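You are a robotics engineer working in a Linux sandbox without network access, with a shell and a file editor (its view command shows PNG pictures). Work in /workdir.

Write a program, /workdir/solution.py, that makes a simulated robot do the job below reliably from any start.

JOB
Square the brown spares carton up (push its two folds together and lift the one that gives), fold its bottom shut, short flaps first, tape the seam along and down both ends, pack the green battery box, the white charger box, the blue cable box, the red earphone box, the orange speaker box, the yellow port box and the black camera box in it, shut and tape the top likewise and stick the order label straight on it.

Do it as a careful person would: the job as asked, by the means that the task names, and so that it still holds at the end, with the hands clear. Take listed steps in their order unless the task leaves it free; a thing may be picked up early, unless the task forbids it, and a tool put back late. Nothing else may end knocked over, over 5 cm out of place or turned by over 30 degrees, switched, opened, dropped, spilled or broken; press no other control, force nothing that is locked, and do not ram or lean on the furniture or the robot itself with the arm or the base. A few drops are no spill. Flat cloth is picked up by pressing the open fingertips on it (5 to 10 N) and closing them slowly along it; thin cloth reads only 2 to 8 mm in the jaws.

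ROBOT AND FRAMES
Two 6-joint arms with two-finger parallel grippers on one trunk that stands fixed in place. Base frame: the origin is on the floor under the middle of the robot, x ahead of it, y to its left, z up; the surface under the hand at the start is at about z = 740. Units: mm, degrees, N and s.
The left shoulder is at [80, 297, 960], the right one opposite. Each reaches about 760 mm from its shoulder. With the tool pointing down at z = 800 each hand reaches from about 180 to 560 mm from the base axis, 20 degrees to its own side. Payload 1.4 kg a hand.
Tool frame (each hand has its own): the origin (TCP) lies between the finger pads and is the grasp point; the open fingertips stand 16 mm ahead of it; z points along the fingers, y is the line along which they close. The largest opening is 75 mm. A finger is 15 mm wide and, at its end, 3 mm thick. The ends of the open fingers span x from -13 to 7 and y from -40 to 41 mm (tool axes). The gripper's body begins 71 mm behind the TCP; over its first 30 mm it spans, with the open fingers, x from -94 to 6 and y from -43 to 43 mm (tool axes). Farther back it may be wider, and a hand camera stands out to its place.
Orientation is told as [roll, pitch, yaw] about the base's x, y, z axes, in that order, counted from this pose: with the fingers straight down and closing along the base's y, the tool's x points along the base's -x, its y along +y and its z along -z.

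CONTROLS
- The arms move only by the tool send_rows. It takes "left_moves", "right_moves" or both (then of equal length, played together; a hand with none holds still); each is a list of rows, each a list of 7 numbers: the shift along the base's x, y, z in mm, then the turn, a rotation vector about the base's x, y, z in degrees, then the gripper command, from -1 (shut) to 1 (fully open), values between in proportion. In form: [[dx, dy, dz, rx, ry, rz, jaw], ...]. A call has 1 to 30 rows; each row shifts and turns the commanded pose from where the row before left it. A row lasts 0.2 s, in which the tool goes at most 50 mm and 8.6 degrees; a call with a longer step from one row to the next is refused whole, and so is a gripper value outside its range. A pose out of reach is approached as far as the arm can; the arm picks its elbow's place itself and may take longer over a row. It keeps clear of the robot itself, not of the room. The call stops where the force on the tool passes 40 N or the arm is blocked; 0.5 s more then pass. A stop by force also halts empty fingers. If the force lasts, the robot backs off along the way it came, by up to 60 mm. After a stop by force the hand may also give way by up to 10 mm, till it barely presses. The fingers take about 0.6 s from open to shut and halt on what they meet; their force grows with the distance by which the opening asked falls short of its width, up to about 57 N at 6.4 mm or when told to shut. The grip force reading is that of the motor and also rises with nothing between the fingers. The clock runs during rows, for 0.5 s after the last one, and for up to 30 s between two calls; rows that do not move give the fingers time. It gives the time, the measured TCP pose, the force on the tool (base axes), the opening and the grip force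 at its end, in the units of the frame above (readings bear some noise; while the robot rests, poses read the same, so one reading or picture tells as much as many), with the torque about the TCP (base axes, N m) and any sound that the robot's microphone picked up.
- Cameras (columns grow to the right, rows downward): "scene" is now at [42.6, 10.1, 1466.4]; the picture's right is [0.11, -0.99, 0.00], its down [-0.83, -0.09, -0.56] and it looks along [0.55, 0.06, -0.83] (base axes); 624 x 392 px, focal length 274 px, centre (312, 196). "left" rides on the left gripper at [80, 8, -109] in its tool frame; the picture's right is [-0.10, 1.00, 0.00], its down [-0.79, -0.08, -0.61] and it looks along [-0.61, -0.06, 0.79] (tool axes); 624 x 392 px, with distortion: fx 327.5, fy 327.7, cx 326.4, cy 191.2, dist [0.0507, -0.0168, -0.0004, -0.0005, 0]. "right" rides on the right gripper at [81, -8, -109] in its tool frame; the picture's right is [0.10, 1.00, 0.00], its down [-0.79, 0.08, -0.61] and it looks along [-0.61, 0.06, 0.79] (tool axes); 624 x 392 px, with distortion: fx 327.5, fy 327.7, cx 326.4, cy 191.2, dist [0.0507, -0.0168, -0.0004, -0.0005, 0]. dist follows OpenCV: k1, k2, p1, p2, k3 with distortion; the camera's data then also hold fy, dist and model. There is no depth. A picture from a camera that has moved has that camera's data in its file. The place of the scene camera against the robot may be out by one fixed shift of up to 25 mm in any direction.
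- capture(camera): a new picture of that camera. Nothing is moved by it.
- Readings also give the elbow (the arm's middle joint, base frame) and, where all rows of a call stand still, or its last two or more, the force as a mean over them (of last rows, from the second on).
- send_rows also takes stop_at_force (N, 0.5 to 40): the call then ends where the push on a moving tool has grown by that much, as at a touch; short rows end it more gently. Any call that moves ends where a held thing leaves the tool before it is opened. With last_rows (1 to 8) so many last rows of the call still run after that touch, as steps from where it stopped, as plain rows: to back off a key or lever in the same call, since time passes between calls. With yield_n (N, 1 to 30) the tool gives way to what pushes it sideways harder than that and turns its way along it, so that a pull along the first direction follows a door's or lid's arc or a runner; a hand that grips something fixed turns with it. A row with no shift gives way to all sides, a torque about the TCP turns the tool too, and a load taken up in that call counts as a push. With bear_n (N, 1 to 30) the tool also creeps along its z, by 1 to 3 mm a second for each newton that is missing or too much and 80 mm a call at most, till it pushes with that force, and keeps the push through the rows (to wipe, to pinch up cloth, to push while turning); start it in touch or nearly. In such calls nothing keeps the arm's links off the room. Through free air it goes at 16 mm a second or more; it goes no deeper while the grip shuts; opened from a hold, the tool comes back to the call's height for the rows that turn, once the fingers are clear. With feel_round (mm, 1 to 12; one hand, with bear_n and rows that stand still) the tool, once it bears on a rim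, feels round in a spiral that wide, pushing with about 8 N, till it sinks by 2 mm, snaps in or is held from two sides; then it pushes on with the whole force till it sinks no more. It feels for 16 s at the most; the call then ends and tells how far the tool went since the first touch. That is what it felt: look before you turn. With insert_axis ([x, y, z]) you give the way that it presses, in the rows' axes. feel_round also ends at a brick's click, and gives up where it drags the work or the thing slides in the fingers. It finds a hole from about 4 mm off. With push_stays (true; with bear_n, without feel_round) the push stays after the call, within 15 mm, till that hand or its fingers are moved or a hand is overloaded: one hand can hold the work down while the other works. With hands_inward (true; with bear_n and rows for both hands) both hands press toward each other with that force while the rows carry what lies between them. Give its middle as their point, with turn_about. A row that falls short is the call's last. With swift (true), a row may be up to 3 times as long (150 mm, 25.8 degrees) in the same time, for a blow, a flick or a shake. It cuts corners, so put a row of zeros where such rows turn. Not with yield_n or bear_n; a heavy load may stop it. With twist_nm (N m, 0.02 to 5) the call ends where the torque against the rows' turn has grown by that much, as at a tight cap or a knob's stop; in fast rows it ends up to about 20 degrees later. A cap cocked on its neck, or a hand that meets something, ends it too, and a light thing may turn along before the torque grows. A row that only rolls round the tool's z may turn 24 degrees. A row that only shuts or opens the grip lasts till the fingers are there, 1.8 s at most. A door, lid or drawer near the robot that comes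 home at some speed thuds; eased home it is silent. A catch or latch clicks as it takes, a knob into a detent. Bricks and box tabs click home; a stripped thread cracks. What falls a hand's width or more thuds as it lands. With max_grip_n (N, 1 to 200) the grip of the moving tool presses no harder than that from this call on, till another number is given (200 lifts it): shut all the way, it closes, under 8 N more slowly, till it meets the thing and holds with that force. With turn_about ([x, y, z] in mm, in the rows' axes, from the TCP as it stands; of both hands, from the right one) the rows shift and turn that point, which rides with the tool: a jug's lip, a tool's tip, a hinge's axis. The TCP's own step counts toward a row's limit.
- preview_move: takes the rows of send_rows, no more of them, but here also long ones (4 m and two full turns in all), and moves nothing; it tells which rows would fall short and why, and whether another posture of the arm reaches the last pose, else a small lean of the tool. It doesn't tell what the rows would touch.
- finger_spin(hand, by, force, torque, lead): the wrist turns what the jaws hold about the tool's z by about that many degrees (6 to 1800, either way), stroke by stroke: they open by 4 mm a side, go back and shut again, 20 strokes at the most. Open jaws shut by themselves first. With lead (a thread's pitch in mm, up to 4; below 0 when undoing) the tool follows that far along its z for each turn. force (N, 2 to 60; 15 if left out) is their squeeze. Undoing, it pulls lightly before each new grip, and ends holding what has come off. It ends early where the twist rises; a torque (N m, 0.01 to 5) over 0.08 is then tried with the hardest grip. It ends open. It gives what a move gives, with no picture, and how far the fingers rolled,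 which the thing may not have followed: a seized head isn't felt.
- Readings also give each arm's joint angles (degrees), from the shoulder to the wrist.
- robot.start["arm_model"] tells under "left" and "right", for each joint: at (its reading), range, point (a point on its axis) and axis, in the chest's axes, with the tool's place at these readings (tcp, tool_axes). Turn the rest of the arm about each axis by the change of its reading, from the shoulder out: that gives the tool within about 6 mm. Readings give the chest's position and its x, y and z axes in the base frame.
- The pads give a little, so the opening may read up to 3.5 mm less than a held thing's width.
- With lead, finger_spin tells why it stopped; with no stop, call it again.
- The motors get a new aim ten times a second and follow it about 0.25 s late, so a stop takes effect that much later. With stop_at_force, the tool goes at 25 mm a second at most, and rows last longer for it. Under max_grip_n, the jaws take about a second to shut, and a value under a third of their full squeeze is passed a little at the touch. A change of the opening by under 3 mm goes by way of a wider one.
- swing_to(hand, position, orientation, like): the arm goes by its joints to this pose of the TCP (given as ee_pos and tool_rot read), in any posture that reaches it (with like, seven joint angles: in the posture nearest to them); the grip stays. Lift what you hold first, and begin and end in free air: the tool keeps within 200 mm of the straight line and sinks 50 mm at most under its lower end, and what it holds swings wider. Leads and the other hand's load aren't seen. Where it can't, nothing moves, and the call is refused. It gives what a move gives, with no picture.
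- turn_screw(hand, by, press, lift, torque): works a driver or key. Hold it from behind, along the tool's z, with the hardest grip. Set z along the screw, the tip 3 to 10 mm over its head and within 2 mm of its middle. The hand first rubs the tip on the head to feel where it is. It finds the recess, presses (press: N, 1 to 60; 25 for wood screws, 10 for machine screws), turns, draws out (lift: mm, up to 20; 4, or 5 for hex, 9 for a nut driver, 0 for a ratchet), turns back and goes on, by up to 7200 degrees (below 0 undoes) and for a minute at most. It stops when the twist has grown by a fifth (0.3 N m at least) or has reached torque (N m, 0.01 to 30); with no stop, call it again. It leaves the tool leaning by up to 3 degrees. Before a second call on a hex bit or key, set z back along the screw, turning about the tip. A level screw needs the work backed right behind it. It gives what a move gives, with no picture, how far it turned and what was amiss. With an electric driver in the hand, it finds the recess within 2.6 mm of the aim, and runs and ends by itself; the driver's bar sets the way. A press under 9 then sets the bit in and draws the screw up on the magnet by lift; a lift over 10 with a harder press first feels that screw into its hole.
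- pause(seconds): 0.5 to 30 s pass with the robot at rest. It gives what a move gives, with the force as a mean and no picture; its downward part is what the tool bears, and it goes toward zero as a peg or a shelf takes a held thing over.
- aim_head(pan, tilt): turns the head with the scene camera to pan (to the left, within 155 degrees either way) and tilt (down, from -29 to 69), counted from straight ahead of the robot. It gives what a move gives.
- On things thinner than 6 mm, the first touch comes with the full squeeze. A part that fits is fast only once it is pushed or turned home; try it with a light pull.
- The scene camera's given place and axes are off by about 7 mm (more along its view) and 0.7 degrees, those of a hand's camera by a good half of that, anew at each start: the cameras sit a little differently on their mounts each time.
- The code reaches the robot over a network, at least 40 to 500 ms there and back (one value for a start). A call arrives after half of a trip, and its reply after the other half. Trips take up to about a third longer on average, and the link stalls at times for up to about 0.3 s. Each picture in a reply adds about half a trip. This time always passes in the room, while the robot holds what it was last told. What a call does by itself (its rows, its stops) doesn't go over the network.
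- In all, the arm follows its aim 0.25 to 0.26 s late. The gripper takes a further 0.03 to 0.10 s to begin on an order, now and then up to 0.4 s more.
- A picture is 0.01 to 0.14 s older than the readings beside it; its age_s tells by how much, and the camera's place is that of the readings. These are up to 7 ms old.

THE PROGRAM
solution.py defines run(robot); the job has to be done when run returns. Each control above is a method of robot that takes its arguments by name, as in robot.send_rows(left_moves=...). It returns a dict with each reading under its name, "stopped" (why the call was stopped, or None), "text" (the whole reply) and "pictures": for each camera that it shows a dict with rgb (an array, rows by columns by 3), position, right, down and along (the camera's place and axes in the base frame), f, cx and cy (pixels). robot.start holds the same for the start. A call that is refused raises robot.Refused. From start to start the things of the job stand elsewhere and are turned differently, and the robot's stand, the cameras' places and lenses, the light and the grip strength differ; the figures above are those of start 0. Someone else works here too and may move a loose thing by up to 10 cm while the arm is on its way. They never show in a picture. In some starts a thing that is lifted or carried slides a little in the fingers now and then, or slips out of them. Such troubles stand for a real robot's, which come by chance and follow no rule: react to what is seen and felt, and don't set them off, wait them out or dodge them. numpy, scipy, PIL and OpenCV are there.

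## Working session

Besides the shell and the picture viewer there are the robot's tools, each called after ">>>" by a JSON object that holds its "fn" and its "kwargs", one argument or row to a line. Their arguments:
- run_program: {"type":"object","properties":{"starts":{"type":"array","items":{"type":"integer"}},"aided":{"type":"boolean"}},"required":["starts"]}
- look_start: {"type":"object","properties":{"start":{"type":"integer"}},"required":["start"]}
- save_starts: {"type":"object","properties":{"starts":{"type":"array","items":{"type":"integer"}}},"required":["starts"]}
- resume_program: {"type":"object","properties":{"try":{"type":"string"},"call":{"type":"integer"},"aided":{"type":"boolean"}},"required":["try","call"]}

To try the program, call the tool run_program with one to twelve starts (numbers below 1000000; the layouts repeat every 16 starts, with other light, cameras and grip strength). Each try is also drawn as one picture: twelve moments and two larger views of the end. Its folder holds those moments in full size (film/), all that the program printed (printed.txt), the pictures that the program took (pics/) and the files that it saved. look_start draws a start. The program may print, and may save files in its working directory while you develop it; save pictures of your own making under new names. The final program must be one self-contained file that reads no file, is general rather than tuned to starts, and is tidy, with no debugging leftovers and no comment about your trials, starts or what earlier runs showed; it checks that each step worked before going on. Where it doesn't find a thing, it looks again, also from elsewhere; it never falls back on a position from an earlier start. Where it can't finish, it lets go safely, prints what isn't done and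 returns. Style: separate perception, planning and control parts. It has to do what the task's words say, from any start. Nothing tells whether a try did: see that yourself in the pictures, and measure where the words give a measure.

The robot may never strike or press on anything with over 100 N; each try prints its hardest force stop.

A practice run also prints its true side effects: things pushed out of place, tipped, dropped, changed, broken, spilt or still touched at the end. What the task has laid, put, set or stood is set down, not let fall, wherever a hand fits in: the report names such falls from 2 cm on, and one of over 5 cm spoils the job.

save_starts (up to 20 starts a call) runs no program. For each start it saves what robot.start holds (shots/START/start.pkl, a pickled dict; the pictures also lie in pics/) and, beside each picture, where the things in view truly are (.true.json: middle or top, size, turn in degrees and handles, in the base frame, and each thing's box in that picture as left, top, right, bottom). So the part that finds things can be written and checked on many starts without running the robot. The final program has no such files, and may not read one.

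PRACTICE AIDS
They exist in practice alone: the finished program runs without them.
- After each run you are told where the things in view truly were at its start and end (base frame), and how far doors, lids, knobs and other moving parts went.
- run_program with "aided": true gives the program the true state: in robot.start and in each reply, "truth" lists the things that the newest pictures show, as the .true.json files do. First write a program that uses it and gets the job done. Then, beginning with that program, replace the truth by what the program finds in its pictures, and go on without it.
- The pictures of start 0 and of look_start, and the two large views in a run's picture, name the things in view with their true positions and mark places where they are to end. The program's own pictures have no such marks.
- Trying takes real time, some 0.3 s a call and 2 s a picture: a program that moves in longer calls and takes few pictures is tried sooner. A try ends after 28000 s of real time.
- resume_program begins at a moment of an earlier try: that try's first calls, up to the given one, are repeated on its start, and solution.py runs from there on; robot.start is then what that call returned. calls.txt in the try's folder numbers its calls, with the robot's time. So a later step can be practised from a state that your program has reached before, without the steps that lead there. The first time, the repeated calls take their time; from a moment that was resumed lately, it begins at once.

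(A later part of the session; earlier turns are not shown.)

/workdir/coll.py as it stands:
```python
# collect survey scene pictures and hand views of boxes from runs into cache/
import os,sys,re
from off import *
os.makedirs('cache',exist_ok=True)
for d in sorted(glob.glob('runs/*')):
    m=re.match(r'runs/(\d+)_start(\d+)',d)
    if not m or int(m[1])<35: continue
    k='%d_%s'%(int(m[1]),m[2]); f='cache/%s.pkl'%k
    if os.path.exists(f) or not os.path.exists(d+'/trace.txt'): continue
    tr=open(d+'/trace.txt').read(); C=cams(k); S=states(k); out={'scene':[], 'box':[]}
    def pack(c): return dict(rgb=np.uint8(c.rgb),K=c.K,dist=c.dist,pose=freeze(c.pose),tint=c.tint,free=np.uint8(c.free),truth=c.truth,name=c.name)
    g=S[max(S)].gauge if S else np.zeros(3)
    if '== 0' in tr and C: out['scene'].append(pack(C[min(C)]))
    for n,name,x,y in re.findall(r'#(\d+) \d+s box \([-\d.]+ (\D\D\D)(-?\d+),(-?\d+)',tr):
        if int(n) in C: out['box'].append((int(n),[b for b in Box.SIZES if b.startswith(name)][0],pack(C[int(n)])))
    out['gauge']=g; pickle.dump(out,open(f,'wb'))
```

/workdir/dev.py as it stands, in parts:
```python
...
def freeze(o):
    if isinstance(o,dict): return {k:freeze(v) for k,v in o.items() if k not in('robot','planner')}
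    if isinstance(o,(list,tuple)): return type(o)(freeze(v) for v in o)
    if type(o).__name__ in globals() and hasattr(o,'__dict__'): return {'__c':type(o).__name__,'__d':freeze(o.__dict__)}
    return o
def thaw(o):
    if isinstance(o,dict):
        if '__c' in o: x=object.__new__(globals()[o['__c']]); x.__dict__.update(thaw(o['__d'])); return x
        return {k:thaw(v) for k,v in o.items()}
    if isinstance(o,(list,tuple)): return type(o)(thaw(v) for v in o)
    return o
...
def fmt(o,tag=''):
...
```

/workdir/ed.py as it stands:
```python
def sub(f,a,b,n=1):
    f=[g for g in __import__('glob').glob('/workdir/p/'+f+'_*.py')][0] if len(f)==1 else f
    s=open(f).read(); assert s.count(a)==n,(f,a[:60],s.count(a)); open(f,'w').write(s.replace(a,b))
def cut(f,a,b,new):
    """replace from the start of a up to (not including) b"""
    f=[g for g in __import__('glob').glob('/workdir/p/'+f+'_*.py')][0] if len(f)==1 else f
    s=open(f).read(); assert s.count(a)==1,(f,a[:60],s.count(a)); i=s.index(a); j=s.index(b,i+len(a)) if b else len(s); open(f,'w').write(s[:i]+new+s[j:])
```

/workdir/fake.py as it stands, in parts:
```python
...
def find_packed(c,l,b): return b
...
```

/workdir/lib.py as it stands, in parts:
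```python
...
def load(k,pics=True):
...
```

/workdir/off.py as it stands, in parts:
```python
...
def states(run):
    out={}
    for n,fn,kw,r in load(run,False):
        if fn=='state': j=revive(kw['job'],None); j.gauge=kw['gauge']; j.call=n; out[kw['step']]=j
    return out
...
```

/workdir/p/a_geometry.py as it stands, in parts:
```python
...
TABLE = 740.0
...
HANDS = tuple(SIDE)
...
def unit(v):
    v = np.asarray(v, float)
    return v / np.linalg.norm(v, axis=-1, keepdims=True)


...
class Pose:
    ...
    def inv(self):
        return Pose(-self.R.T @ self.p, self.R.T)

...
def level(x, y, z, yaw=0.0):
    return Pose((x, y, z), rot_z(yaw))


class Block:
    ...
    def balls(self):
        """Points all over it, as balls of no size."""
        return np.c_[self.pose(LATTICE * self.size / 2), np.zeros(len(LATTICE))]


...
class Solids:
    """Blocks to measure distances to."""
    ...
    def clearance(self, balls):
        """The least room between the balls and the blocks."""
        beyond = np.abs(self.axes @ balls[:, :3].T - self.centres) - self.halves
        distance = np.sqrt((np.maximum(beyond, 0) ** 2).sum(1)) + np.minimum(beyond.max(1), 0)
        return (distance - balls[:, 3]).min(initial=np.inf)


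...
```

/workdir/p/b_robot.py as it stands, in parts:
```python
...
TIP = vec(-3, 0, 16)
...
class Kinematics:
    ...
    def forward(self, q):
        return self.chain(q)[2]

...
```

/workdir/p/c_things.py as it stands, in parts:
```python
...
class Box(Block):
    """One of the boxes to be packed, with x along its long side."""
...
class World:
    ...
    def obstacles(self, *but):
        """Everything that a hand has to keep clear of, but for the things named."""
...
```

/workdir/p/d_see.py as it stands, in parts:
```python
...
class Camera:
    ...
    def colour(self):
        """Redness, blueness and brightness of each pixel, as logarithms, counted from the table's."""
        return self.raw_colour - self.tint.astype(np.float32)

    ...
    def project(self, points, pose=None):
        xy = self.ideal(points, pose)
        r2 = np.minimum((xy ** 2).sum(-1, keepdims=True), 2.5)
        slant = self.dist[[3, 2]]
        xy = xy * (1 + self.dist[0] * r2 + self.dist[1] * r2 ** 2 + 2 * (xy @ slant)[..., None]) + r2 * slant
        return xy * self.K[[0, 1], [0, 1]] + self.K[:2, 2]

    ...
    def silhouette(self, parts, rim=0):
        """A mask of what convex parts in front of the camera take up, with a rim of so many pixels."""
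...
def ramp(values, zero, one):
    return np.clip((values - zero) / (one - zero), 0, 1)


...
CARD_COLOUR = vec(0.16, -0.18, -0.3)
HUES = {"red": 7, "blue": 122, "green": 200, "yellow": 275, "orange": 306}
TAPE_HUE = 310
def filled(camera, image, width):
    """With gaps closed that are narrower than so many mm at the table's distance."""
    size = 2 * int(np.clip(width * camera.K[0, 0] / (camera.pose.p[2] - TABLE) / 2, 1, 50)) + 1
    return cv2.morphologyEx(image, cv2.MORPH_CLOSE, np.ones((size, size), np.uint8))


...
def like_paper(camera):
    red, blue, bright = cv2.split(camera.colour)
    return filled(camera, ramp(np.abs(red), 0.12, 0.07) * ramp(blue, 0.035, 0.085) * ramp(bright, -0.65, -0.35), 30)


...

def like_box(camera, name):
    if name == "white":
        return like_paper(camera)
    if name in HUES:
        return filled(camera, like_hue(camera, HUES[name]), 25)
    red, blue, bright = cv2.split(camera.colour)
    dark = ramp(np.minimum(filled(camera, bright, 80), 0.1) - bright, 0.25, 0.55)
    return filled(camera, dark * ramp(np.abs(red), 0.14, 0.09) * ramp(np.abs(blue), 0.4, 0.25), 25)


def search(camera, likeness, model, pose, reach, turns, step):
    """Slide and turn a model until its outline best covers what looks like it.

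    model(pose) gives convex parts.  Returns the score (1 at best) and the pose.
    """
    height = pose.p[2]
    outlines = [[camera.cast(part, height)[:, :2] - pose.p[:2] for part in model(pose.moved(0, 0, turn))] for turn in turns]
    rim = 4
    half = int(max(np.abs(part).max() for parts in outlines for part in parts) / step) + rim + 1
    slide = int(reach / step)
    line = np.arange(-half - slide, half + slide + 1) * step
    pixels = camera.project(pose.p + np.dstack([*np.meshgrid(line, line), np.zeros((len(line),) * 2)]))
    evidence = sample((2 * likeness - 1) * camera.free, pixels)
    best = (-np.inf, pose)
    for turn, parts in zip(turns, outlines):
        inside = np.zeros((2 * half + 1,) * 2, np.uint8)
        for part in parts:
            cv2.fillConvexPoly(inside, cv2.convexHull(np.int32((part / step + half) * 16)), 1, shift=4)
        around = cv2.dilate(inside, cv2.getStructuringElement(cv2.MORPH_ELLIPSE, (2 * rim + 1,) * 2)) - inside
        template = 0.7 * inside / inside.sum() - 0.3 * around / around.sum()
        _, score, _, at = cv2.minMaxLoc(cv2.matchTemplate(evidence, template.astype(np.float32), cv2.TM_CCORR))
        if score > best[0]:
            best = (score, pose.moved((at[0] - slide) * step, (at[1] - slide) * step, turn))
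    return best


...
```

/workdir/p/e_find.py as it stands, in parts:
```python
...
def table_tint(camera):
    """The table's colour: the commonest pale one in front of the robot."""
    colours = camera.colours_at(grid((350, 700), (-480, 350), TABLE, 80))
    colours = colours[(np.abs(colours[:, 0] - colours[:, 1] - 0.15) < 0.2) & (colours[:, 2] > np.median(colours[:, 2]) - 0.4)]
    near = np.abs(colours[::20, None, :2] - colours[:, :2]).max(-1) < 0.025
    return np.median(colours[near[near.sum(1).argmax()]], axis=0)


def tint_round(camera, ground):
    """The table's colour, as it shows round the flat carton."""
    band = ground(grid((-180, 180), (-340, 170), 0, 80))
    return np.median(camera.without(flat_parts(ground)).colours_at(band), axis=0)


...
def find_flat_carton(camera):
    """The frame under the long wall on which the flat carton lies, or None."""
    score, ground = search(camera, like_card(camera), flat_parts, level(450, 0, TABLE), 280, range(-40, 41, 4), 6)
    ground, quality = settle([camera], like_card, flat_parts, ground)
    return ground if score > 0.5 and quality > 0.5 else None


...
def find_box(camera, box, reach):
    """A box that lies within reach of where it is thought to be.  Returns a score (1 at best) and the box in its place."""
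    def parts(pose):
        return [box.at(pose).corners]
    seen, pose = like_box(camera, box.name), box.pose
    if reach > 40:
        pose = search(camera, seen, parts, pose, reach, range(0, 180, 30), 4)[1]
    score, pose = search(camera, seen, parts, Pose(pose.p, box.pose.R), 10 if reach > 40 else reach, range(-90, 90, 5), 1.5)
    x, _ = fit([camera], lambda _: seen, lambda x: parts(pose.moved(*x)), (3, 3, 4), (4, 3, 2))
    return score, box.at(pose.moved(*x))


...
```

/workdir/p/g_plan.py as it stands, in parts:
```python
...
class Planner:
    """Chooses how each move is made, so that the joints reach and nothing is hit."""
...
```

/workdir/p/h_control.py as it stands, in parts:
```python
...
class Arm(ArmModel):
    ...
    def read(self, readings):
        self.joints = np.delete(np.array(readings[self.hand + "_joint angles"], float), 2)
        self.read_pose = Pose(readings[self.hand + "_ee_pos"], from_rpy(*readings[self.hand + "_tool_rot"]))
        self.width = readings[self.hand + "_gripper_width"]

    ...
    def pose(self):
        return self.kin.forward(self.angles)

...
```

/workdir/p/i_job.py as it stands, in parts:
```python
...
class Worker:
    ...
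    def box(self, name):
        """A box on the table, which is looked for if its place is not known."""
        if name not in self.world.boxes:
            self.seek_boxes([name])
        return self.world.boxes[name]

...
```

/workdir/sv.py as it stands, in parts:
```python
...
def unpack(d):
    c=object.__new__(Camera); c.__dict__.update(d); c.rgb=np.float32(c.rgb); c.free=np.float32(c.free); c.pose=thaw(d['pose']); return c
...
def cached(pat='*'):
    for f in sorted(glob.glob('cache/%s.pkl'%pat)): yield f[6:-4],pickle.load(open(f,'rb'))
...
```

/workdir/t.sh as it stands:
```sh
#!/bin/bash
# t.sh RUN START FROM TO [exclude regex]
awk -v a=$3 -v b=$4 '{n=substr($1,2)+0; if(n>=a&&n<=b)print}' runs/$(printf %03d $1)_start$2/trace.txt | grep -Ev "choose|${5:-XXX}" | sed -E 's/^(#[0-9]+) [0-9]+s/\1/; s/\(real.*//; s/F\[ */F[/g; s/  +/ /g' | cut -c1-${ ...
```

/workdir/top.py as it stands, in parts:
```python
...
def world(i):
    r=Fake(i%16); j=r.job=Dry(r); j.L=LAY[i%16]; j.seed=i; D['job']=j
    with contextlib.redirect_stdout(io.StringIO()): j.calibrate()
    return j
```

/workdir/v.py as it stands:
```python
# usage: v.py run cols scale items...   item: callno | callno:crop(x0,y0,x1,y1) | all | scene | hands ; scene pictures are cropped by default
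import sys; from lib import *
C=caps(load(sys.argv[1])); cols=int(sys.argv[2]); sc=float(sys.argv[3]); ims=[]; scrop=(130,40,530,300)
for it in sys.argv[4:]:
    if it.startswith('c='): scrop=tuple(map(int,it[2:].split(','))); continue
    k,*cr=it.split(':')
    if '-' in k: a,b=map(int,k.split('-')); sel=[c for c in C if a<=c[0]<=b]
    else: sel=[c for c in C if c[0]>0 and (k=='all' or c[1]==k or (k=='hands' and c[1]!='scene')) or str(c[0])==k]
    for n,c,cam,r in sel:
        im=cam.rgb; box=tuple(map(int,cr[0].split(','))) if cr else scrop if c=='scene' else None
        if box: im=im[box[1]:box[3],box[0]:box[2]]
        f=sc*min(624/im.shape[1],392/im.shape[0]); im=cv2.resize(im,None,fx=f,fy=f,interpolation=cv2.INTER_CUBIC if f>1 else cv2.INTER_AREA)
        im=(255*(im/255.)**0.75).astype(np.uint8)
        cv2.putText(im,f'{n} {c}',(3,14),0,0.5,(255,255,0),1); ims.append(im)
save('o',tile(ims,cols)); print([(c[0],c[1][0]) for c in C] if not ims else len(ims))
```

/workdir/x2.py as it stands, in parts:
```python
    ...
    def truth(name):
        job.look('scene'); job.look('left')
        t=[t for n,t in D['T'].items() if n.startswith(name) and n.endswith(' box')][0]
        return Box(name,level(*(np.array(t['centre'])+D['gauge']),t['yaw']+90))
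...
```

View /workdir/pics/o.png

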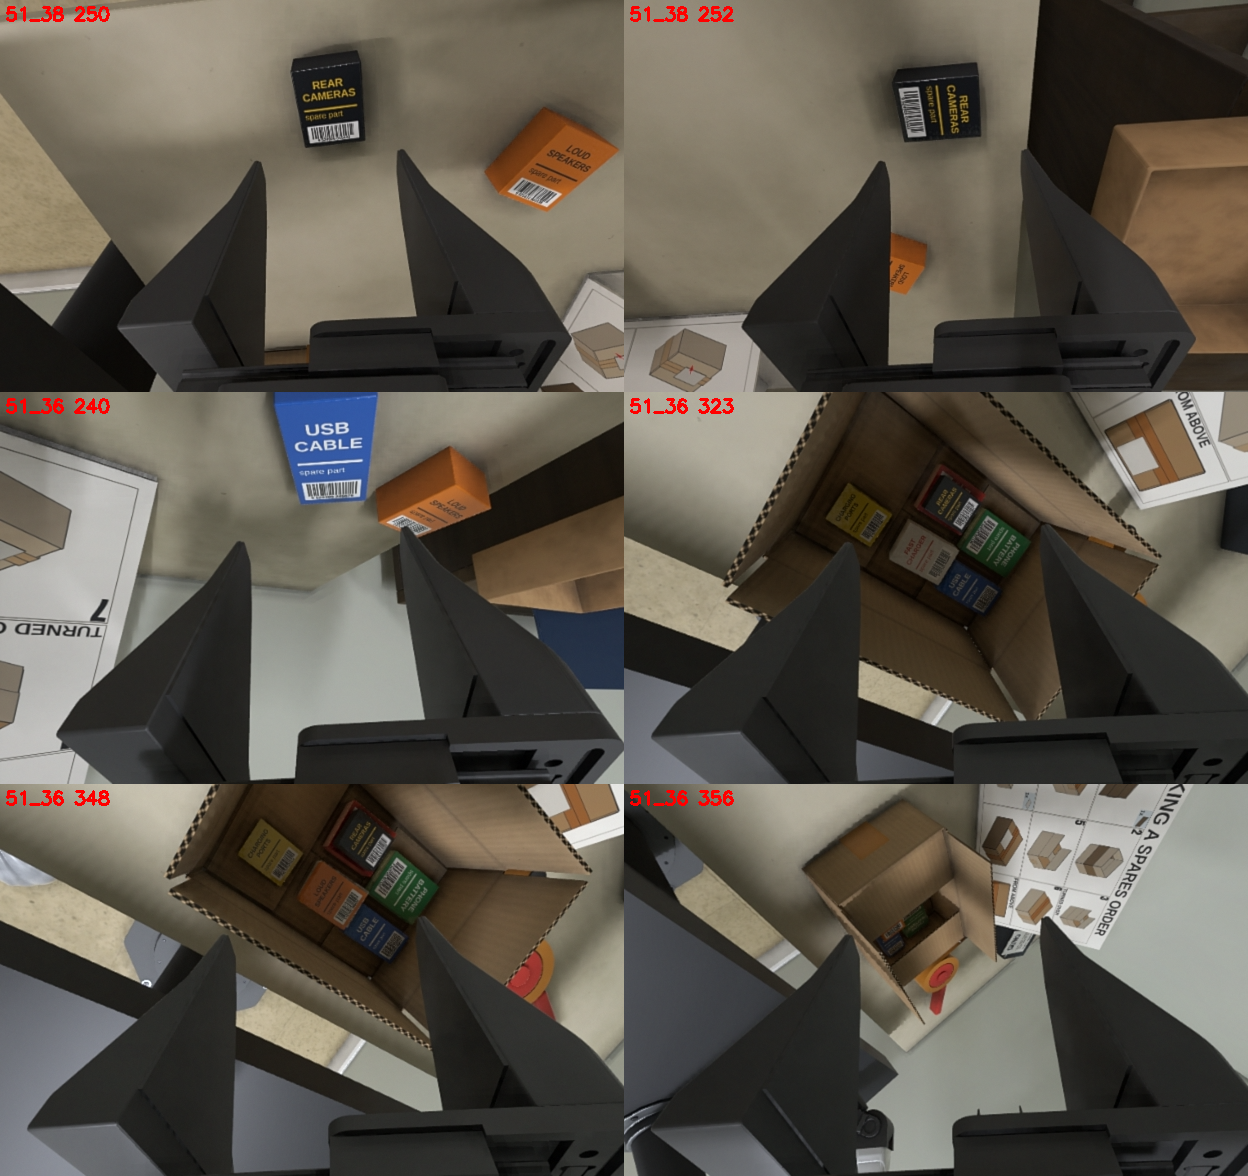

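```bash
cd /workdir && OMP_NUM_THREADS=1 timeout 500 python3 coll.py; cat > a1.py <<'EOF'
from sv import *
ims=[]
for k,o in cached():
    done=0
    for n,name,d in o['box']:
        if name!='black' or done>=(2 if k=='51_38' else 1): continue
        c=unpack(d); t=[t for q,t in c.truth.items() if q.startswith(name) and q.endswith('box')]
        if not t: continue
        done+=1
        u,v=c.project(np.array(t[0]['centre'])+o['gauge']).astype(int); u=np.clip(u,80,544); v=np.clip(v,80,312)
        s=np.s_[v-80:v+80,u-80:u+80]
        ims.append(np.hstack([c.rgb[s],np.dstack([like_box(c,name)[s]*255]*3)]))
        print(k,n,np.percentile(c.colour[v-20:v+20,u-20:u+20].reshape(-1,3),(25,50),axis=0).round(2).ravel().tolist())
while len(ims)%3: ims.append(ims[0]*0)
cv2.imwrite('pics/o.png',np.vstack([np.hstack(ims[i:i+3]) for i in range(0,len(ims),3)])[...,::-1])
EOF
OMP_NUM_THREADS=1 timeout 300 python3 a1.py | cut -c1-150
```

```text
42_10 271 [-0.05, -0.18, -1.01, -0.03, 0.1, -0.84]
47_25 298 [-0.07, -0.38, -1.59, -0.05, 0.13, -0.94]
47_28 286 [-0.08, -0.48, -1.41, -0.0, 0.02, -0.7]
51_36 312 [-0.09, -0.57, -1.56, 0.06, -0.33, -1.35]
51_38 250 [-0.03, -0.59, -1.56, 0.08, -0.43, -1.14]
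51_38 252 [-0.06, -0.57, -1.71, 0.06, -0.32, -1.12]
51_42 296 [-0.06, -0.16, -1.0, -0.04, 0.11, -0.88][ WARN:0@0.532] global loadsave.cpp:1063 imwrite_ Unsupported depth image for selected encoder is fallbacked to CV_8U.
```

View /workdir/pics/o.png

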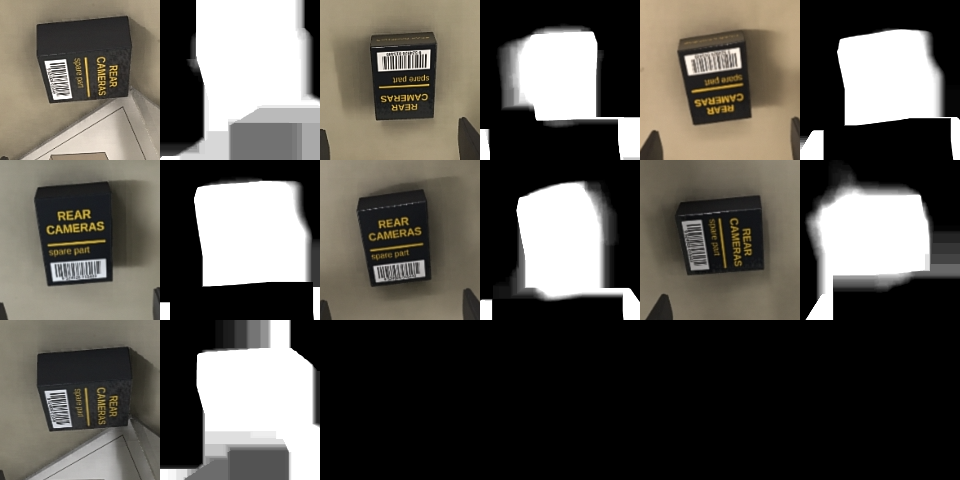

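```bash
cd /workdir && cat > a1.py <<'EOF'
from sv import *
def stats(c,name,g):
    t=[t for q,t in c.truth.items() if q.startswith(name) and q.endswith('box')]
    if not t: return
    b=Box(name,level(*(t[0]['centre']+g),t[0]['yaw']+90))
    m=c.silhouette([b.corners]); r=12 if c.name!='scene' else 4
    ins=cv2.erode(m,np.ones((r//2+1,)*2,np.uint8))*c.free>0; ring=(c.silhouette([b.corners],2*r)-c.silhouette([b.corners],r//2+1))*c.free>0
    if ins.sum()<10: return
    I=c.colour[ins]; Rg=c.colour[ring]; 
    if name=='black': I=I[I[:,2]<np.percentile(I[:,2],40)]
    Rg=Rg[Rg[:,2]<np.percentile(Rg[:,2],25)]
    return fmt(100*np.median(I,0))+fmt(100*np.median(Rg,0))
for name in ('black','white','orange'):
    H=[];S=[]
    for k,o in cached():
        for n,nm,d in o['box']:
            if nm==name: H.append(stats(unpack(d),name,o['gauge']))
        for d in o['scene']:
            c=unpack(d)
            if 'carton' not in c.truth: continue
            t=c.truth['carton']; c.tint=table_tint(c); g=find_flat_carton(c); c.tint=tint_round(c,g)
            S.append(stats(c,name,(g.p-t['centre'])*(1,1,0)))
    print(name,'hand',*[h for h in H if h][:14]); print(name,'scene',*[h for h in S if h])
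EOF
OMP_NUM_THREADS=1 timeout 400 python3 a1.py
```

```text
black hand [-5,15,-121][1,-2,-40] [-5,15,-119][1,-3,-35] [-7,13,-135][1,0,-17] [-7,16,-150][1,-1,-16] [-8,18,-154][1,0,-18] [-8,18,-151][1,-1,-15] [-8,15,-157][0,-2,-34] [-4,16,-141][1,-2,-35] [-10,22,-154][1,-5,-62] [-10,22,-152][0,-3,-29] [-9,20,-165][0,-2,-40] [-9,19,-169][0,-3,-44] [-9,19,-160][0,-3,-38] [-9,18,-159][0,-3,-36]
black scene [-2,2,-86][-5,2,8] [-1,-2,-129][-1,-2,-28] [0,0,-120][-1,2,-19] [0,3,-117][1,0,-8] [-3,4,-133][-1,1,-6] [-4,1,-100][0,-1,3] [-6,-5,-137][-1,-2,-39] [0,1,-80][-4,2,7] [-1,-2,-84][-1,3,16] [-3,7,-111][-1,-4,-19] [1,-2,-113][1,-1,-23] [-4,8,-115][-1,2,-11] [-1,5,-178][-1,1,-19] [0,0,-75][-1,4,25] [-4,11,-73][0,0,34] [-1,4,-99][2,-6,-15] [-6,4,-108][7,-11,-138] [-1,9,-113][0,1,-2] [-3,6,-122][-1,2,-15] [-1,4,-129][1,1,-8]
white hand [-3,11,14][2,-2,-53] [-3,11,19][2,-2,-54] [-4,12,27][1,-2,-46] [-5,14,49][0,0,-19] [-5,13,28][15,-20,-190] [-2,9,-5][1,-2,-36] [-4,12,33][1,-2,-20] [-3,12,36][1,-1,-24] [-4,13,51][0,-1,-30] [-4,12,38][1,-1,-39] [-4,12,21][1,-2,-57] [-4,12,24][1,-2,-55] [-4,13,44][0,-1,-28] [-4,13,45][5,-10,-39]
white scene [-4,13,43][0,-1,-5] [-2,14,40][0,1,-10] [-3,11,12][-1,-2,-22] [-2,14,44][0,2,-8] [-2,13,44][-1,0,-18] [-2,13,52][0,-1,-11] [-2,8,0][10,-15,-87] [-4,14,39][0,-1,-5] [-2,13,41][5,-4,-13] [-3,13,54][0,-1,6] [-1,14,27][0,0,-34] [-2,12,14][0,-3,-42] [-2,12,16][1,0,-40] [-3,14,52][0,0,5] [-3,14,65][0,-2,-20] [-4,16,54][1,0,-16] [-3,13,44][0,0,-9] [-4,16,60][4,-10,-38] [-3,9,-4][0,-4,-44] [-3,14,43][1,2,-10]
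orange hand [50,-77,-52][7,-4,-38] [53,-96,-41][0,0,-14] [56,-111,-57][5,-5,-34] [53,-75,-38][3,-2,-21] [53,-74,-39][1,-1,-17] [55,-90,-53][1,-3,-20] [53,-115,-56][4,-1,-44] [53,-107,-55][0,-1,-15] [52,-105,-48][1,-4,-33] [52,-73,-48][3,-6,-57] [54,-77,-52][3,-4,-43] [56,-115,-58][7,-7,-68] [52,-85,-36][9,-6,-41] [58,-121,-63][9,-11,-68]
orange scene [48,-66,-12][2,1,-19] [47,-52,-34][0,-1,-8] [49,-57,-53][2,-2,-31] [45,-50,-42][4,-7,-72] [50,-66,-32][0,-1,-8] [47,-58,-13][1,0,4] [47,-51,-62][1,-4,-42] [48,-82,-18][2,0,-19] [48,-60,-28][4,-3,-38] [50,-67,-16][1,0,-1] [45,-52,-34][0,1,-9] [50,-67,-46][1,-2,-25] [49,-68,-36][0,1,-20] [48,-62,-21][1,-3,-21] [48,-61,-10][3,-2,4] [45,-61,-10][0,1,10] [45,-50,-25][0,0,-6] [49,-62,-16][0,1,19] [49,-56,-74][2,-6,-53] [46,-56,-35][12,-22,-180]
```

```bash
cd /workdir && python3 - <<'EOF'
s=open('coll.py').read()
s=s.replace("out={'scene':[], 'box':[]}","out={'scene':[], 'box':[], 'packed':[]}")
s=s.replace("    out['gauge']=g;","""    for n,name in re.findall(r'#(\\d+) \\d+s packed \\([-\\d.]+ (\\D\\D\\D)',tr):
        J=[j for j in S.values() if j.call<int(n)]
        if int(n) in C and J: out['packed'].append((int(n),[b for b in Box.SIZES if b.startswith(name)][0],pack(C[int(n)]),freeze(J[-1].world.carton.lid)))
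    out['gauge']=g;""")
open('coll.py','w').write(s)
EOF
rm cache/51_36.pkl cache/51_38.pkl cache/51_42.pkl; OMP_NUM_THREADS=1 timeout 500 python3 coll.py; cat > a1.py <<'EOF'
from sv import *
ims=[]
for k,o in cached('51_*'):
    for d in o['scene']:
        c=unpack(d); t=c.truth['carton']; c.tint=table_tint(c); g=find_flat_carton(c); c.tint=tint_round(c,g)
        u,v=c.project(c.truth['orange speaker box']['centre']+(g.p-t['centre'])*(1,1,0)).astype(int); s=np.s_[v-20:v+20,u-20:u+20]
        ims.append(cv2.resize(np.hstack([c.rgb[s],np.dstack([like_box(c,'orange')[s]*255]*3)]),None,fx=4,fy=4,interpolation=0))
ims=ims[:6]
for k,o in cached('51_*'):
    for n,name,d,lid in o.get('packed',[]):
        c=unpack(d); lid=thaw(lid); t=[t for q,t in c.truth.items() if q.startswith(name) and q.endswith('box')]
        if not t: continue
        b=Box(name,level(*(t[0]['centre']+o['gauge']),t[0]['yaw']+90)); t0=c.tint; find_packed(c,lid,b)
        I=c.colour[cv2.erode(c.silhouette([b.corners]),np.ones((7,7),np.uint8))*c.free>0]
        if len(I)<9: continue
        print(k,name,fmt(100*(c.tint-t0)),fmt(100*np.median(I[I[:,2]<np.percentile(I[:,2],50 if name!='white' else 100)],0)),end=' | ')
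        if name in('orange','black'):
            u,v=c.project(b.pose.p).astype(int); v=max(v,80); s=np.s_[v-80:v+80,u-80:u+80]
            ims.append(np.hstack([c.rgb[s],np.dstack([like_box(c,name)[s]*255]*3)]))
while len(ims)%3: ims.append(ims[0]*0)
cv2.imwrite('pics/o.png',np.uint8(np.vstack([np.hstack(ims[i:i+3]) for i in range(0,len(ims),3)])[...,::-1]))
EOF
OMP_NUM_THREADS=1 timeout 400 python3 a1.py
```

```text
51_36 green [10,-25,-122] [-60,-11,-19] | 51_36 blue [10,-25,-139] [-31,66,-22] | 51_36 yellow [10,-25,-123] [7,-85,-19] | 51_36 red [11,-24,-135] [67,17,-10] | 51_36 white [11,-22,-116] [-4,17,37] | 51_36 black [7,-18,-128] [-7,15,-30] | 51_36 black [10,-23,-135] [-9,21,-42] | 51_36 orange [11,-24,-113] [37,-17,-6] | 51_38 green [12,-29,-139] [-66,-16,-29] | 51_38 blue [12,-29,-140] [-41,75,-10] | 51_38 yellow [12,-30,-139] [7,-87,-19] | 51_38 red [13,-20,-152] [85,5,-28] | 51_38 white [13,-21,-134] [-6,16,40] | 51_42 green [11,-27,-130] [-62,-12,-28] | 51_42 blue [11,-27,-141] [-37,70,-22] | 51_42 yellow [10,-26,-137] [7,-83,-20] | 51_42 red [11,-22,-142] [74,13,-18] | 51_42 white [12,-22,-126] [-5,16,36] | 51_42 black [5,-11,-116] [0,-3,-53] | 51_42 orange [11,-25,-128] [41,-28,-11] | 
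```

View /workdir/pics/o.png

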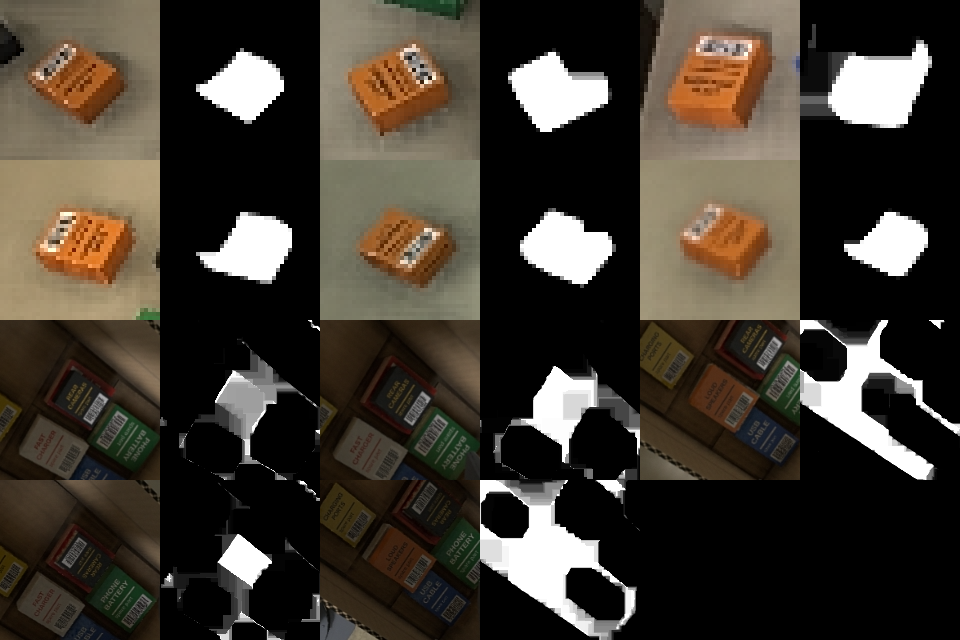

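```bash
cd /workdir && cat > e1.py <<'EOF'
from ed import *
cut('d','def like_box(camera, name):','def search(',
'''def like_orange(camera):
    """Card is as red only where it is much darker."""
    red, blue, bright = cv2.split(camera.colour)
    return ramp(red + 0.25 * np.clip(bright, -0.8, 0), 0.15, 0.23) * ramp(blue + 0.2 * red, 0.0, -0.08)


def like_black(camera):
    """Darker than what is round it.  From near by it also shows bluer than a shadow."""
    red, blue, bright = cv2.split(camera.colour)
    dark = ramp(np.minimum(filled(camera, bright, 80), 0.1) - bright, 0.2, 0.5)
    least = np.interp(camera.pose.p[2] - TABLE, (450, 700), (0.02, -0.35))
    return dark * ramp(np.abs(red), 0.2, 0.13) * ramp(blue, least, least + 0.06) * ramp(blue, 0.45, 0.35)


def like_box(camera, box):
    """With its print and its bar code filled in."""
    if box.name == "white":
        return like_paper(camera)
    like = {"orange": like_orange, "black": like_black}.get(box.name) or partial(like_hue, hue=HUES[box.name])
    steepness = abs(unit(camera.pose.p - box.pose.p)[2])
    return filled(camera, like(camera) * camera.free, 28 * steepness)


''')
sub('d',''', "yellow": 275, "orange": 306}''',''', "yellow": 275}''')
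sub('e',"like_box(camera, box.name)","like_box(camera, box)")
EOF
PYTHONPATH=. python3 e1.py; cat >> sv.py <<'EOF'
    if sys.argv[1]=='box':
        for k,o in cached(sys.argv[2] if len(sys.argv)>2 else '*'):
            line=[]; order=list(Planner.STOWAGE)
            for n,name,d,lid in o.get('packed',[]):
                lid=thaw(lid); r=[]
                for m in Box.SIZES:
                    c=unpack(d); t=[t for q,t in c.truth.items() if q.startswith(m) and q.endswith('box')]
                    inside=t and np.abs(lid.inv()(t[0]['centre']+o['gauge'])[:2]/(120,85)).max()<1
                    if m==name and inside or order.index(m)>=order.index(name) and not inside:
                        got=[]; plib.trace=lambda *a:got.append(a[1]); find_packed(c,lid,Box(m,level(*lid.p[:2],t[0]['centre'][2] if inside else lid.p[2]-80,lid.yaw))); s,b=got[0]
                        if inside: r.append('%s %.2f/%d'%(m[:3],s,np.hypot(*(b.pose.p-o['gauge']-t[0]['centre'])[:2])))
                        elif s>.2: r.append('(FALSE %s %.2f)'%(m[:3],s))
                line+=r
            if line: print(k,' '.join(line))
EOF
(OMP_NUM_THREADS=1 timeout 500 python3 sv.py box > /tmp/b.txt 2>&1 &  OMP_NUM_THREADS=1 timeout 500 python3 sv.py scene | cut -d']' -f1,4- | sed 's/dt \[.*\]//' | paste -s ; wait; cat /tmp/b.txt)
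```

```text
36_12 . . . . 60:whi 0.81 4,-5/0 72:whi 0.81 5,-6/0 .
37_10 . .
37_15 . .
Traceback (most recent call last):
  File "/workdir/sv.py", line 37, in <module>
    P=level(*(t[0]['centre']+o['gauge']),t[0]['yaw']+90); s,b=find_box(c,Box(name,P.moved(6,-5,10)),30)
                                                              ~~~~~~~~^^^^^^^^^^^^^^^^^^^^^^^^^^^^^^^^^
  File "/workdir/p/e_find.py", line 112, in find_box
    score, pose = search(camera, seen, parts, Pose(pose.p, box.pose.R), 10 if reach > 40 else reach, range(-90, 90, 5), 1.5)
                  ~~~~~~^^^^^^^^^^^^^^^^^^^^^^^^^^^^^^^^^^^^^^^^^^^^^^^^^^^^^^^^^^^^^^^^^^^^^^^^^^^^^^^^^^^^^^^^^^^^^^^^^^^^
  File "/workdir/p/d_see.py", line 160, in search
    _, score, _, at = cv2.minMaxLoc(cv2.matchTemplate(evidence, template.astype(np.float32), cv2.TM_CCORR))
                                    ~~~~~~~~~~~~~~~~~^^^^^^^^^^^^^^^^^^^^^^^^^^^^^^^^^^^^^^^^^^^^^^^^^^^^^
cv2.error: OpenCV(4.12.0) /io/opencv/modules/imgproc/src/templmatch.cpp:1168: error: (-215:Assertion failed) (depth == CV_8U || depth == CV_32F) && type == _templ.type() && _img.dims() <= 2 in function 'matchTemplate'
Traceback (most recent call last):
  File "/workdir/sv.py", line 31, in <module>
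    for d in o['scene']: survey(k,unpack(d))
                         ~~~~~~^^^^^^^^^^^^^
  File "/workdir/sv.py", line 19, in survey
    B=find_boxes(c,w,Box.SIZES)
  File "/workdir/p/e_find.py", line 123, in find_boxes
    found = [find_box(camera, Box(name, world.table.shifted(UP * Box.SIZES[name][2] / 2)), 500) for name in names]
             ~~~~~~~~^^^^^^^^^^^^^^^^^^^^^^^^^^^^^^^^^^^^^^^^^^^^^^^^^^^^^^^^^^^^^^^^^^^^^^^^^^
  File "/workdir/p/e_find.py", line 111, in find_box
    pose = search(camera, seen, parts, pose, reach, range(0, 180, 30), 4)[1]
           ~~~~~~^^^^^^^^^^^^^^^^^^^^^^^^^^^^^^^^^^^^^^^^^^^^^^^^^^^^^^^^
  File "/workdir/p/d_see.py", line 160, in search
    _, score, _, at = cv2.minMaxLoc(cv2.matchTemplate(evidence, template.astype(np.float32), cv2.TM_CCORR))
                                    ~~~~~~~~~~~~~~~~~^^^^^^^^^^^^^^^^^^^^^^^^^^^^^^^^^^^^^^^^^^^^^^^^^^^^^
cv2.error: OpenCV(4.12.0) /io/opencv/modules/imgproc/src/templmatch.cpp:1168: error: (-215:Assertion failed) (depth == CV_8U || depth == CV_32F) && type == _templ.type() && _img.dims() <= 2 in function 'matchTemplate'
```

```bash
cd /workdir && cat > e1.py <<'EOF'
from ed import *
sub('d',"    return np.clip((values - zero) / (one - zero), 0, 1)\n","    return np.clip((values - zero) / (one - zero), 0, 1).astype(np.float32)\n")
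EOF
PYTHONPATH=. python3 e1.py; (OMP_NUM_THREADS=1 timeout 500 python3 sv.py box > /tmp/b.txt 2>&1 &  OMP_NUM_THREADS=1 timeout 500 python3 sv.py scene | sed 's/dt \[.*\]//' | paste -s ; wait; cat /tmp/b.txt)
```

```text
36_12  	36_6  black:-74,-909/73	37_10  black:-316,-703/26	37_15  	47_24  	47_25  	47_27  	47_28  black:2,-1/85	47_29  	47_30  orange:-6,-3/76 black:-201,-851/1	47_32  yellow:7,7/-64	47_33  label:13,-16/0 yellow:7,-7/-80	51_34  	51_35  gun:61,-18/125 label:NONE	51_36  	51_37  	51_38  	51_39  gun:? white:338,-229/58 orange:-2,-5/80 black:-1,-4/74	51_42  	51_47  
36_12 . . . . 60:whi 0.81 4,-5/0 72:whi 0.81 5,-6/0 .
37_10 . .
37_15 . .
42_10 . . . . . . . . . . . . . . . .
47_24 . . . . . . . . . . . . . .
47_25 . . . . . . . . . . . . . . . . .
47_27 . . . .
47_28 . . . . . . . . . . . . . . . .
47_29 . . . . .
47_30 . . . . . .
47_33 . . . .
51_34 . . . . 211:gre 0.60 4,5/0 . . . . . . . . . . . . . . . . . . . . . . . . . . . . . .
51_35 . . . . . .
51_36 . . . . . . 258:blu 0.83 -7,-2/0 . . . . . .
51_38 . . . . . . . . . . . . . . . . . . . . . . .
51_39 . . . .
51_42 . . 202:gre 0.49 0,0/0 . . . . . . 271:whi 0.48 1,5/1 . . . . . .
51_47 . .
51_36 gre 0.88/2 (FALSE whi 0.41) (FALSE whi 0.53) blu 0.82/3 (FALSE bla 0.30) yel 0.82/1 (FALSE whi 0.24) red 0.87/2 (FALSE bla 0.20) whi 0.78/2 bla 0.57/3 bla 0.71/1 ora 0.75/9
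51_38 gre 0.91/4 (FALSE whi 0.45) (FALSE whi 0.42) blu 0.83/4 (FALSE whi 0.30) (FALSE red 0.21) yel 0.69/5 (FALSE whi 0.26) red 0.77/4 whi 0.76/3
51_42 gre 0.90/3 (FALSE whi 0.35) (FALSE whi 0.21) blu 0.80/4 (FALSE bla 0.33) (FALSE whi 0.33) yel 0.75/3 (FALSE bla 0.25) (FALSE whi 0.39) red 0.79/3 (FALSE bla 0.30) whi 0.80/2 (FALSE ora 0.41) bla 0.66/1 ora 0.65/6
```

```bash
cd /workdir && cat > a1.py <<'EOF'
from lib import *
import numpy as np
np.set_printoptions(precision=1,suppress=True,linewidth=200)
for n,fn,kw,r in load('51_36',False):
    if 239<=n<=244 and fn=='send_rows': print(n,r['left_joint angles'],r['left_ee_pos'],r['left_tool_rot'],r['left_wrist_force']); print(np.array(kw['left_moves'])[:3] if n==243 else '')
EOF
python3 a1.py; W=150 ./t.sh 51 36 240 258 'carton|gun'; W=200 ./t.sh 51 39 33 54; W=200 ./t.sh 51 39 133 147 'long '
```

```text
239 [17.6, 33.6, 0.0, 99.8, 18.9, 117.3, 45.0] [520.4, 205.1, 831.9] [-3.0, -38.0, 35.3] [0.3, 0.4, 2.4]

241 [15.8, 40.5, 0.0, 101.4, 7.6, 116.1, 40.8] [535.4, 214.4, 784.5] [-3.4, -39.2, 33.5] [-6.4, -0.7, 8.6]

242 [15.3, 41.0, 0.0, 101.4, 5.4, 116.5, 40.6] [542.9, 217.8, 784.3] [-4.5, -40.5, 34.6] [-4.8, 2.0, 5.2]

243 [15.4, 40.8, 0.0, 101.3, 4.5, 116.8, 40.5] [547.0, 216.6, 787.9] [-5.4, -41.5, 35.3] [1.3, -0.5, 0.1]
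[[0.  0.  0.  0.  0.  0.  0.7]
 [0.  0.  0.  0.  0.  0.  0.7]
 [0.  0.  0.  0.  0.  0.  0.7]]
244 [16.0, 41.0, 0.0, 102.2, 2.8, 118.0, 40.6] [546.5, 215.4, 785.9] [-5.3, -42.6, 35.4] [1.6, -1.8, 7.1]

#240 box (0.74 blu526,230(e-7,-1,0/0))
#243 !! left hand out of reach, approached as far as the arm can: row 1 (row 1: the arm can't take that pose from this posture; short by 0.0 mm and 3.
#243 failed the left hand fell short of its way
#254 packed (0.18 blu391,-110(e-100,-343,12/54)) [88,27,-80]
#256 boxes (0.87 blu491,229(e-1,-3,0/0))
#258 box (0.85 blu484,230(e-7,-2,0/0))
#33 label 0.63 0.54 [778,-457,815]/-57(e-4,1,0/0)
#34 boxes (0.64 gre551,220(e1,-6,0/-3)) (0.56 whi718,-101(e336,-232,0/59)) (0.79 blu723,-104(e-1,-3,0/-2)) (0.85 red427,224(e3,-7,0/0)) (0.51 ora675,181(e-6,-10,0/61)) (0.75 yel482,-412(e-1,2,0/-4)) (
#34 work [493,-20,740] -36 30
#34 parking [440,-393,769] 80 4
#34 == 2 clear the place of work 
#34 shifting yel482,-412(e-1,2,0/-4)
#34 slide (right yel412,-411(e-71,2,0/-4))
#37 box (0.83 yel482,-413(e-1,0,0/0))
#39 slid R(miss[-4,2,-2] F[-1.3 0.1 -5.2] w0.1)
#42 box (0.87 yel411,-408(e-1,1,0/0))
#42 shifting yel411,-408(e-1,1,0/0)
#44 box (0.94 yel412,-407(e0,1,0/0))
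#46 took R(miss[-1,-1,-1] F[-0.2 0.2 1.3] w41.4) 42
#49 !! the right forearm leant on something, up to 8 N
#50 !! the right forearm leant on something, up to 5 N
#50 put R(miss[0,-4,8] F[0.1 0.3 -2.5] w41.4)
#51 !! the right forearm leant on something, up to 6 N
#54 box (0.92 yel413,-615(e3,0,0/1))
#54 shifting blu723,-104(e-1,-3,0/-2)
#54 slide None
#54 == 3 square the carton up 
#54 squaring (-25) (-20 24) [0,0,0] 19
#134 stroke near r[139,-2,-64] F[0.1 -1.1 2.1] l[-45,22,7] F[0.4 0. -13.3]
#135 stroke stuck r[136,-2,-61] F[-5.5 -1.3 2.1] l[-47,22,7] F[3.6 0.1 -13.3]
#136 !! heard: rip
#137 !! heard: rip
#137 stroke up r[127,-2,4] F[-0.3 -0.9 1.8] l[-45,21,7] F[0.5 0.1 -13.4]
#138 stroke over r[123,-2,4] F[-0.6 -1.1 1.9] l[-45,21,7] F[0.5 0.1 -13.4]
#139 stroke over r[116,1,9] F[-0.2 -0.9 1.3] l[-45,21,7] F[0.5 0.1 -13.4]
#140 stroke over r[112,-1,8] F[-0.4 -1. 1.6] l[-45,21,7] F[0.5 0.1 -13.4]
#141 stroke over r[107,1,11] F[-0.3 -1. 1.3] l[-45,21,7] F[0.5 0.1 -13.4]
#142 !! heard: rip, rip
#142 stroke on r[90,0,9] F[-1. -0.9 -4.7] l[-45,21,7] F[0.4 0.1 -13.3]
#145 !! heard: rip, rip, rip, rip
#146 !! right hand out of reach, approached as far as the arm can: row 10 (row 10: the arm would meet the other arm; short by 4.0 mm and 1.0 degrees) | the left forearm leant on something, up to 7 N
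#146 failed the right hand fell short of its way
#147 !! right hand out of reach, approached as far as the arm can: row 3 (row 3: the arm would meet the other arm; short by 9.0 mm and 1.0 degrees)
```

```bash
cd /workdir && cat > near.py <<'EOF'
# near.py RUN hand calls : estimated fingertip place and the nearest modelled things
import sys
from off import *
run,hand=sys.argv[1:3]; calls=[int(c) for c in sys.argv[3].split(',')]; S=states(run)
for n,fn,kw,r in load(run,False):
    if n in calls and fn=='send_rows':
        j=[j for j in S.values() if j.call<n][-1]; B={}
        for h in HANDS: q=np.delete(r[h+'_joint angles'],2); B[h]=j.arms[h].kin.balls(q,r[h+'_gripper_width']); B[h+'q']=q
        O=j.world.obstacles('table'); out=[]
        for o in O:
            d=[Solids([o]).clearance(b[None]) for b in B[hand]]; out.append((min(d),getattr(o,'name',fmt(o.pose.p)),int(np.argmin(d))))
        d=cdist(B['left'][:,:3],B['right'][:,:3])-B['left'][:,3:]-B['right'][:,3]; i,k=np.unravel_index(d.argmin(),d.shape)
        print(n,'q',fmt(B[hand+'q']),'tip',fmt(j.arms[hand].kin.forward(B[hand+'q'])(TIP)),'gauge',fmt(j.gauge),['%d %s b%d'%o for o in sorted(out)[:3]],'arms %d L%d R%d'%(d.min(),i,k))
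EOF
python3 near.py 51_36 left 239,241,242; python3 near.py 51_39 right 49,50,145,146;  python3 near.py 51_42 right 422,423,470,471; grep calibration runs/051_*/trace.txt | cut -c15-17,40-200;  python3 v.py 51_39 2 1 54 >/dev/null; ls runs/051_start39/film
```

```text
239 q [18,34,100,19,117,45] tip [523,221,814] gauge [-6,4,0] ['19 [364,99,882] b62', '31 [364,100,792] b62', '44 [450,-19,885] b62'] arms 423 L93 R66
241 q [16,40,101,8,116,41] tip [539,230,767] gauge [-6,4,0] ['10 blue b44', '22 orange b36', '31 [364,100,792] b62'] arms 434 L91 R66
242 q [15,41,101,5,116,41] tip [546,234,767] gauge [-6,4,0] ['-2 blue b28', '33 [364,100,792] b62', '36 [364,99,882] b62'] arms 436 L91 R66
49 q [-40,65,52,64,90,-30] tip [406,-617,759] gauge [3,0,0] ['4 [676,-891,1140] b99', '82 [464,-479,769] b33', '103 [585,-445,768] b78'] arms 656 L78 R90
50 q [-40,66,52,62,90,-30] tip [408,-619,750] gauge [3,0,0] ['4 [676,-891,1140] b99', '80 [464,-479,769] b35', '99 [585,-445,768] b78'] arms 657 L78 R90
145 q [64,-1,108,1,110,-30] tip [347,104,1109] gauge [3,0,0] ['76 [435,-91,968] b62', '134 [542,45,968] b0', '148 [436,-91,876] b62'] arms 58 L93 R44
146 q [73,2,108,-3,119,-32] tip [307,134,1099] gauge [3,0,0] ['101 [435,-91,968] b62', '121 [-64,0,1180] b95', '158 [542,45,968] b0'] arms 46 L92 R8
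422 q [-28,34,89,59,79,60] tip [407,-411,847] gauge [-9,-5,0] ['-4 [563,-739,1140] b99', '55 [374,-333,768] b0', '62 [401,-456,769] b8'] arms 560 L78 R90
423 q [-28,36,91,56,79,60] tip [406,-409,830] gauge [-9,-5,0] ['-3 [563,-739,1140] b99', '39 [374,-333,768] b0', '45 [401,-456,769] b8'] arms 562 L78 R90
470 q [-28,34,90,59,79,60] tip [406,-410,845] gauge [-9,-5,0] ['-4 [563,-739,1140] b99', '53 [374,-333,768] b0', '60 [401,-456,769] b8'] arms 561 L78 R90
471 q [-28,36,92,56,79,60] tip [404,-408,827] gauge [-9,-5,0] ['-3 [563,-739,1140] b99', '35 [374,-333,768] b0', '42 [401,-456,769] b8'] arms 563 L78 R90
34/bration (6 6) 0.94 gauge[-1,6,0] table[624,-32,740] [ 0.2 -0.2  0.2 -0.   4.  -2.8][-2,-5,0] [-0.5 -0.3  0.6 -0.8 -0.9 -0.3][0,5,1]
35/bration (6 6) 0.94 gauge[6,-2,0] table[581,-192,740] [-0.6  0.1  0.1 -2.3 -0.9  1. ][-3,-1,1] [-0.5 -0.2  0.  -1.8  0.7 -0.8][2,4,1]
36/bration (6 6) 0.93 gauge[-6,4,0] table[518,-129,740] [-1.   0.1  0.6  2.1 -1.  -0.7][4,0,0] [-0.3 -0.5  0.4 -1.5 -0.7  2.6][-8,2,0]
37/bration (6 6) 0.95 gauge[-9,-3,0] table[516,-87,740] [-0.2  0.   0.   0.2  0.2 -2.7][-7,-6,0] [-1.  -0.1  0.9  4.5 -0.2 -2.3][13,4,0]
38/bration (6 6) 0.92 gauge[-5,-2,0] table[516,-36,740] [-0.9 -0.1  0.4  2.6 -0.5  1. ][7,-5,0] [-0.5 -0.4  0.9  0.3  1.4 -2. ][-1,7,1]
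39/bration (6 6) 0.96 gauge[3,0,0] table[678,-188,740] [ 0.2  0.2 -0.1 -1.1  1.6  3.4][-4,-1,1] [ 0.1 -0.5  0.6 -1.   1.5 -2.2][3,6,1]
42/bration (6 6) 0.93 gauge[-9,-5,0] table[566,-37,740] [-0.1 -0.3  0.4  1.   1.1  1.6][-2,-7,0] [-0.8 -0.2  0.6  1.7  0.6 -2.3][-1,5,1]
47/bration (6 6) 0.94 gauge[-1,-1,0] table[575,-84,740] [ 0.8  0.2 -0.5 -0.1  4.   1.1][-3,-7,0] [-0.1  0.1  0.2  1.9  1.8  0.7][8,6,1]
00_0s.png
01_19s.png
02_53s.png
03_71s.png
04_81s.png
05_107s.png
06_158s.png
07_177s.png
08_213s.png
09_244s.png
10_288s.png
11_334s.png
```

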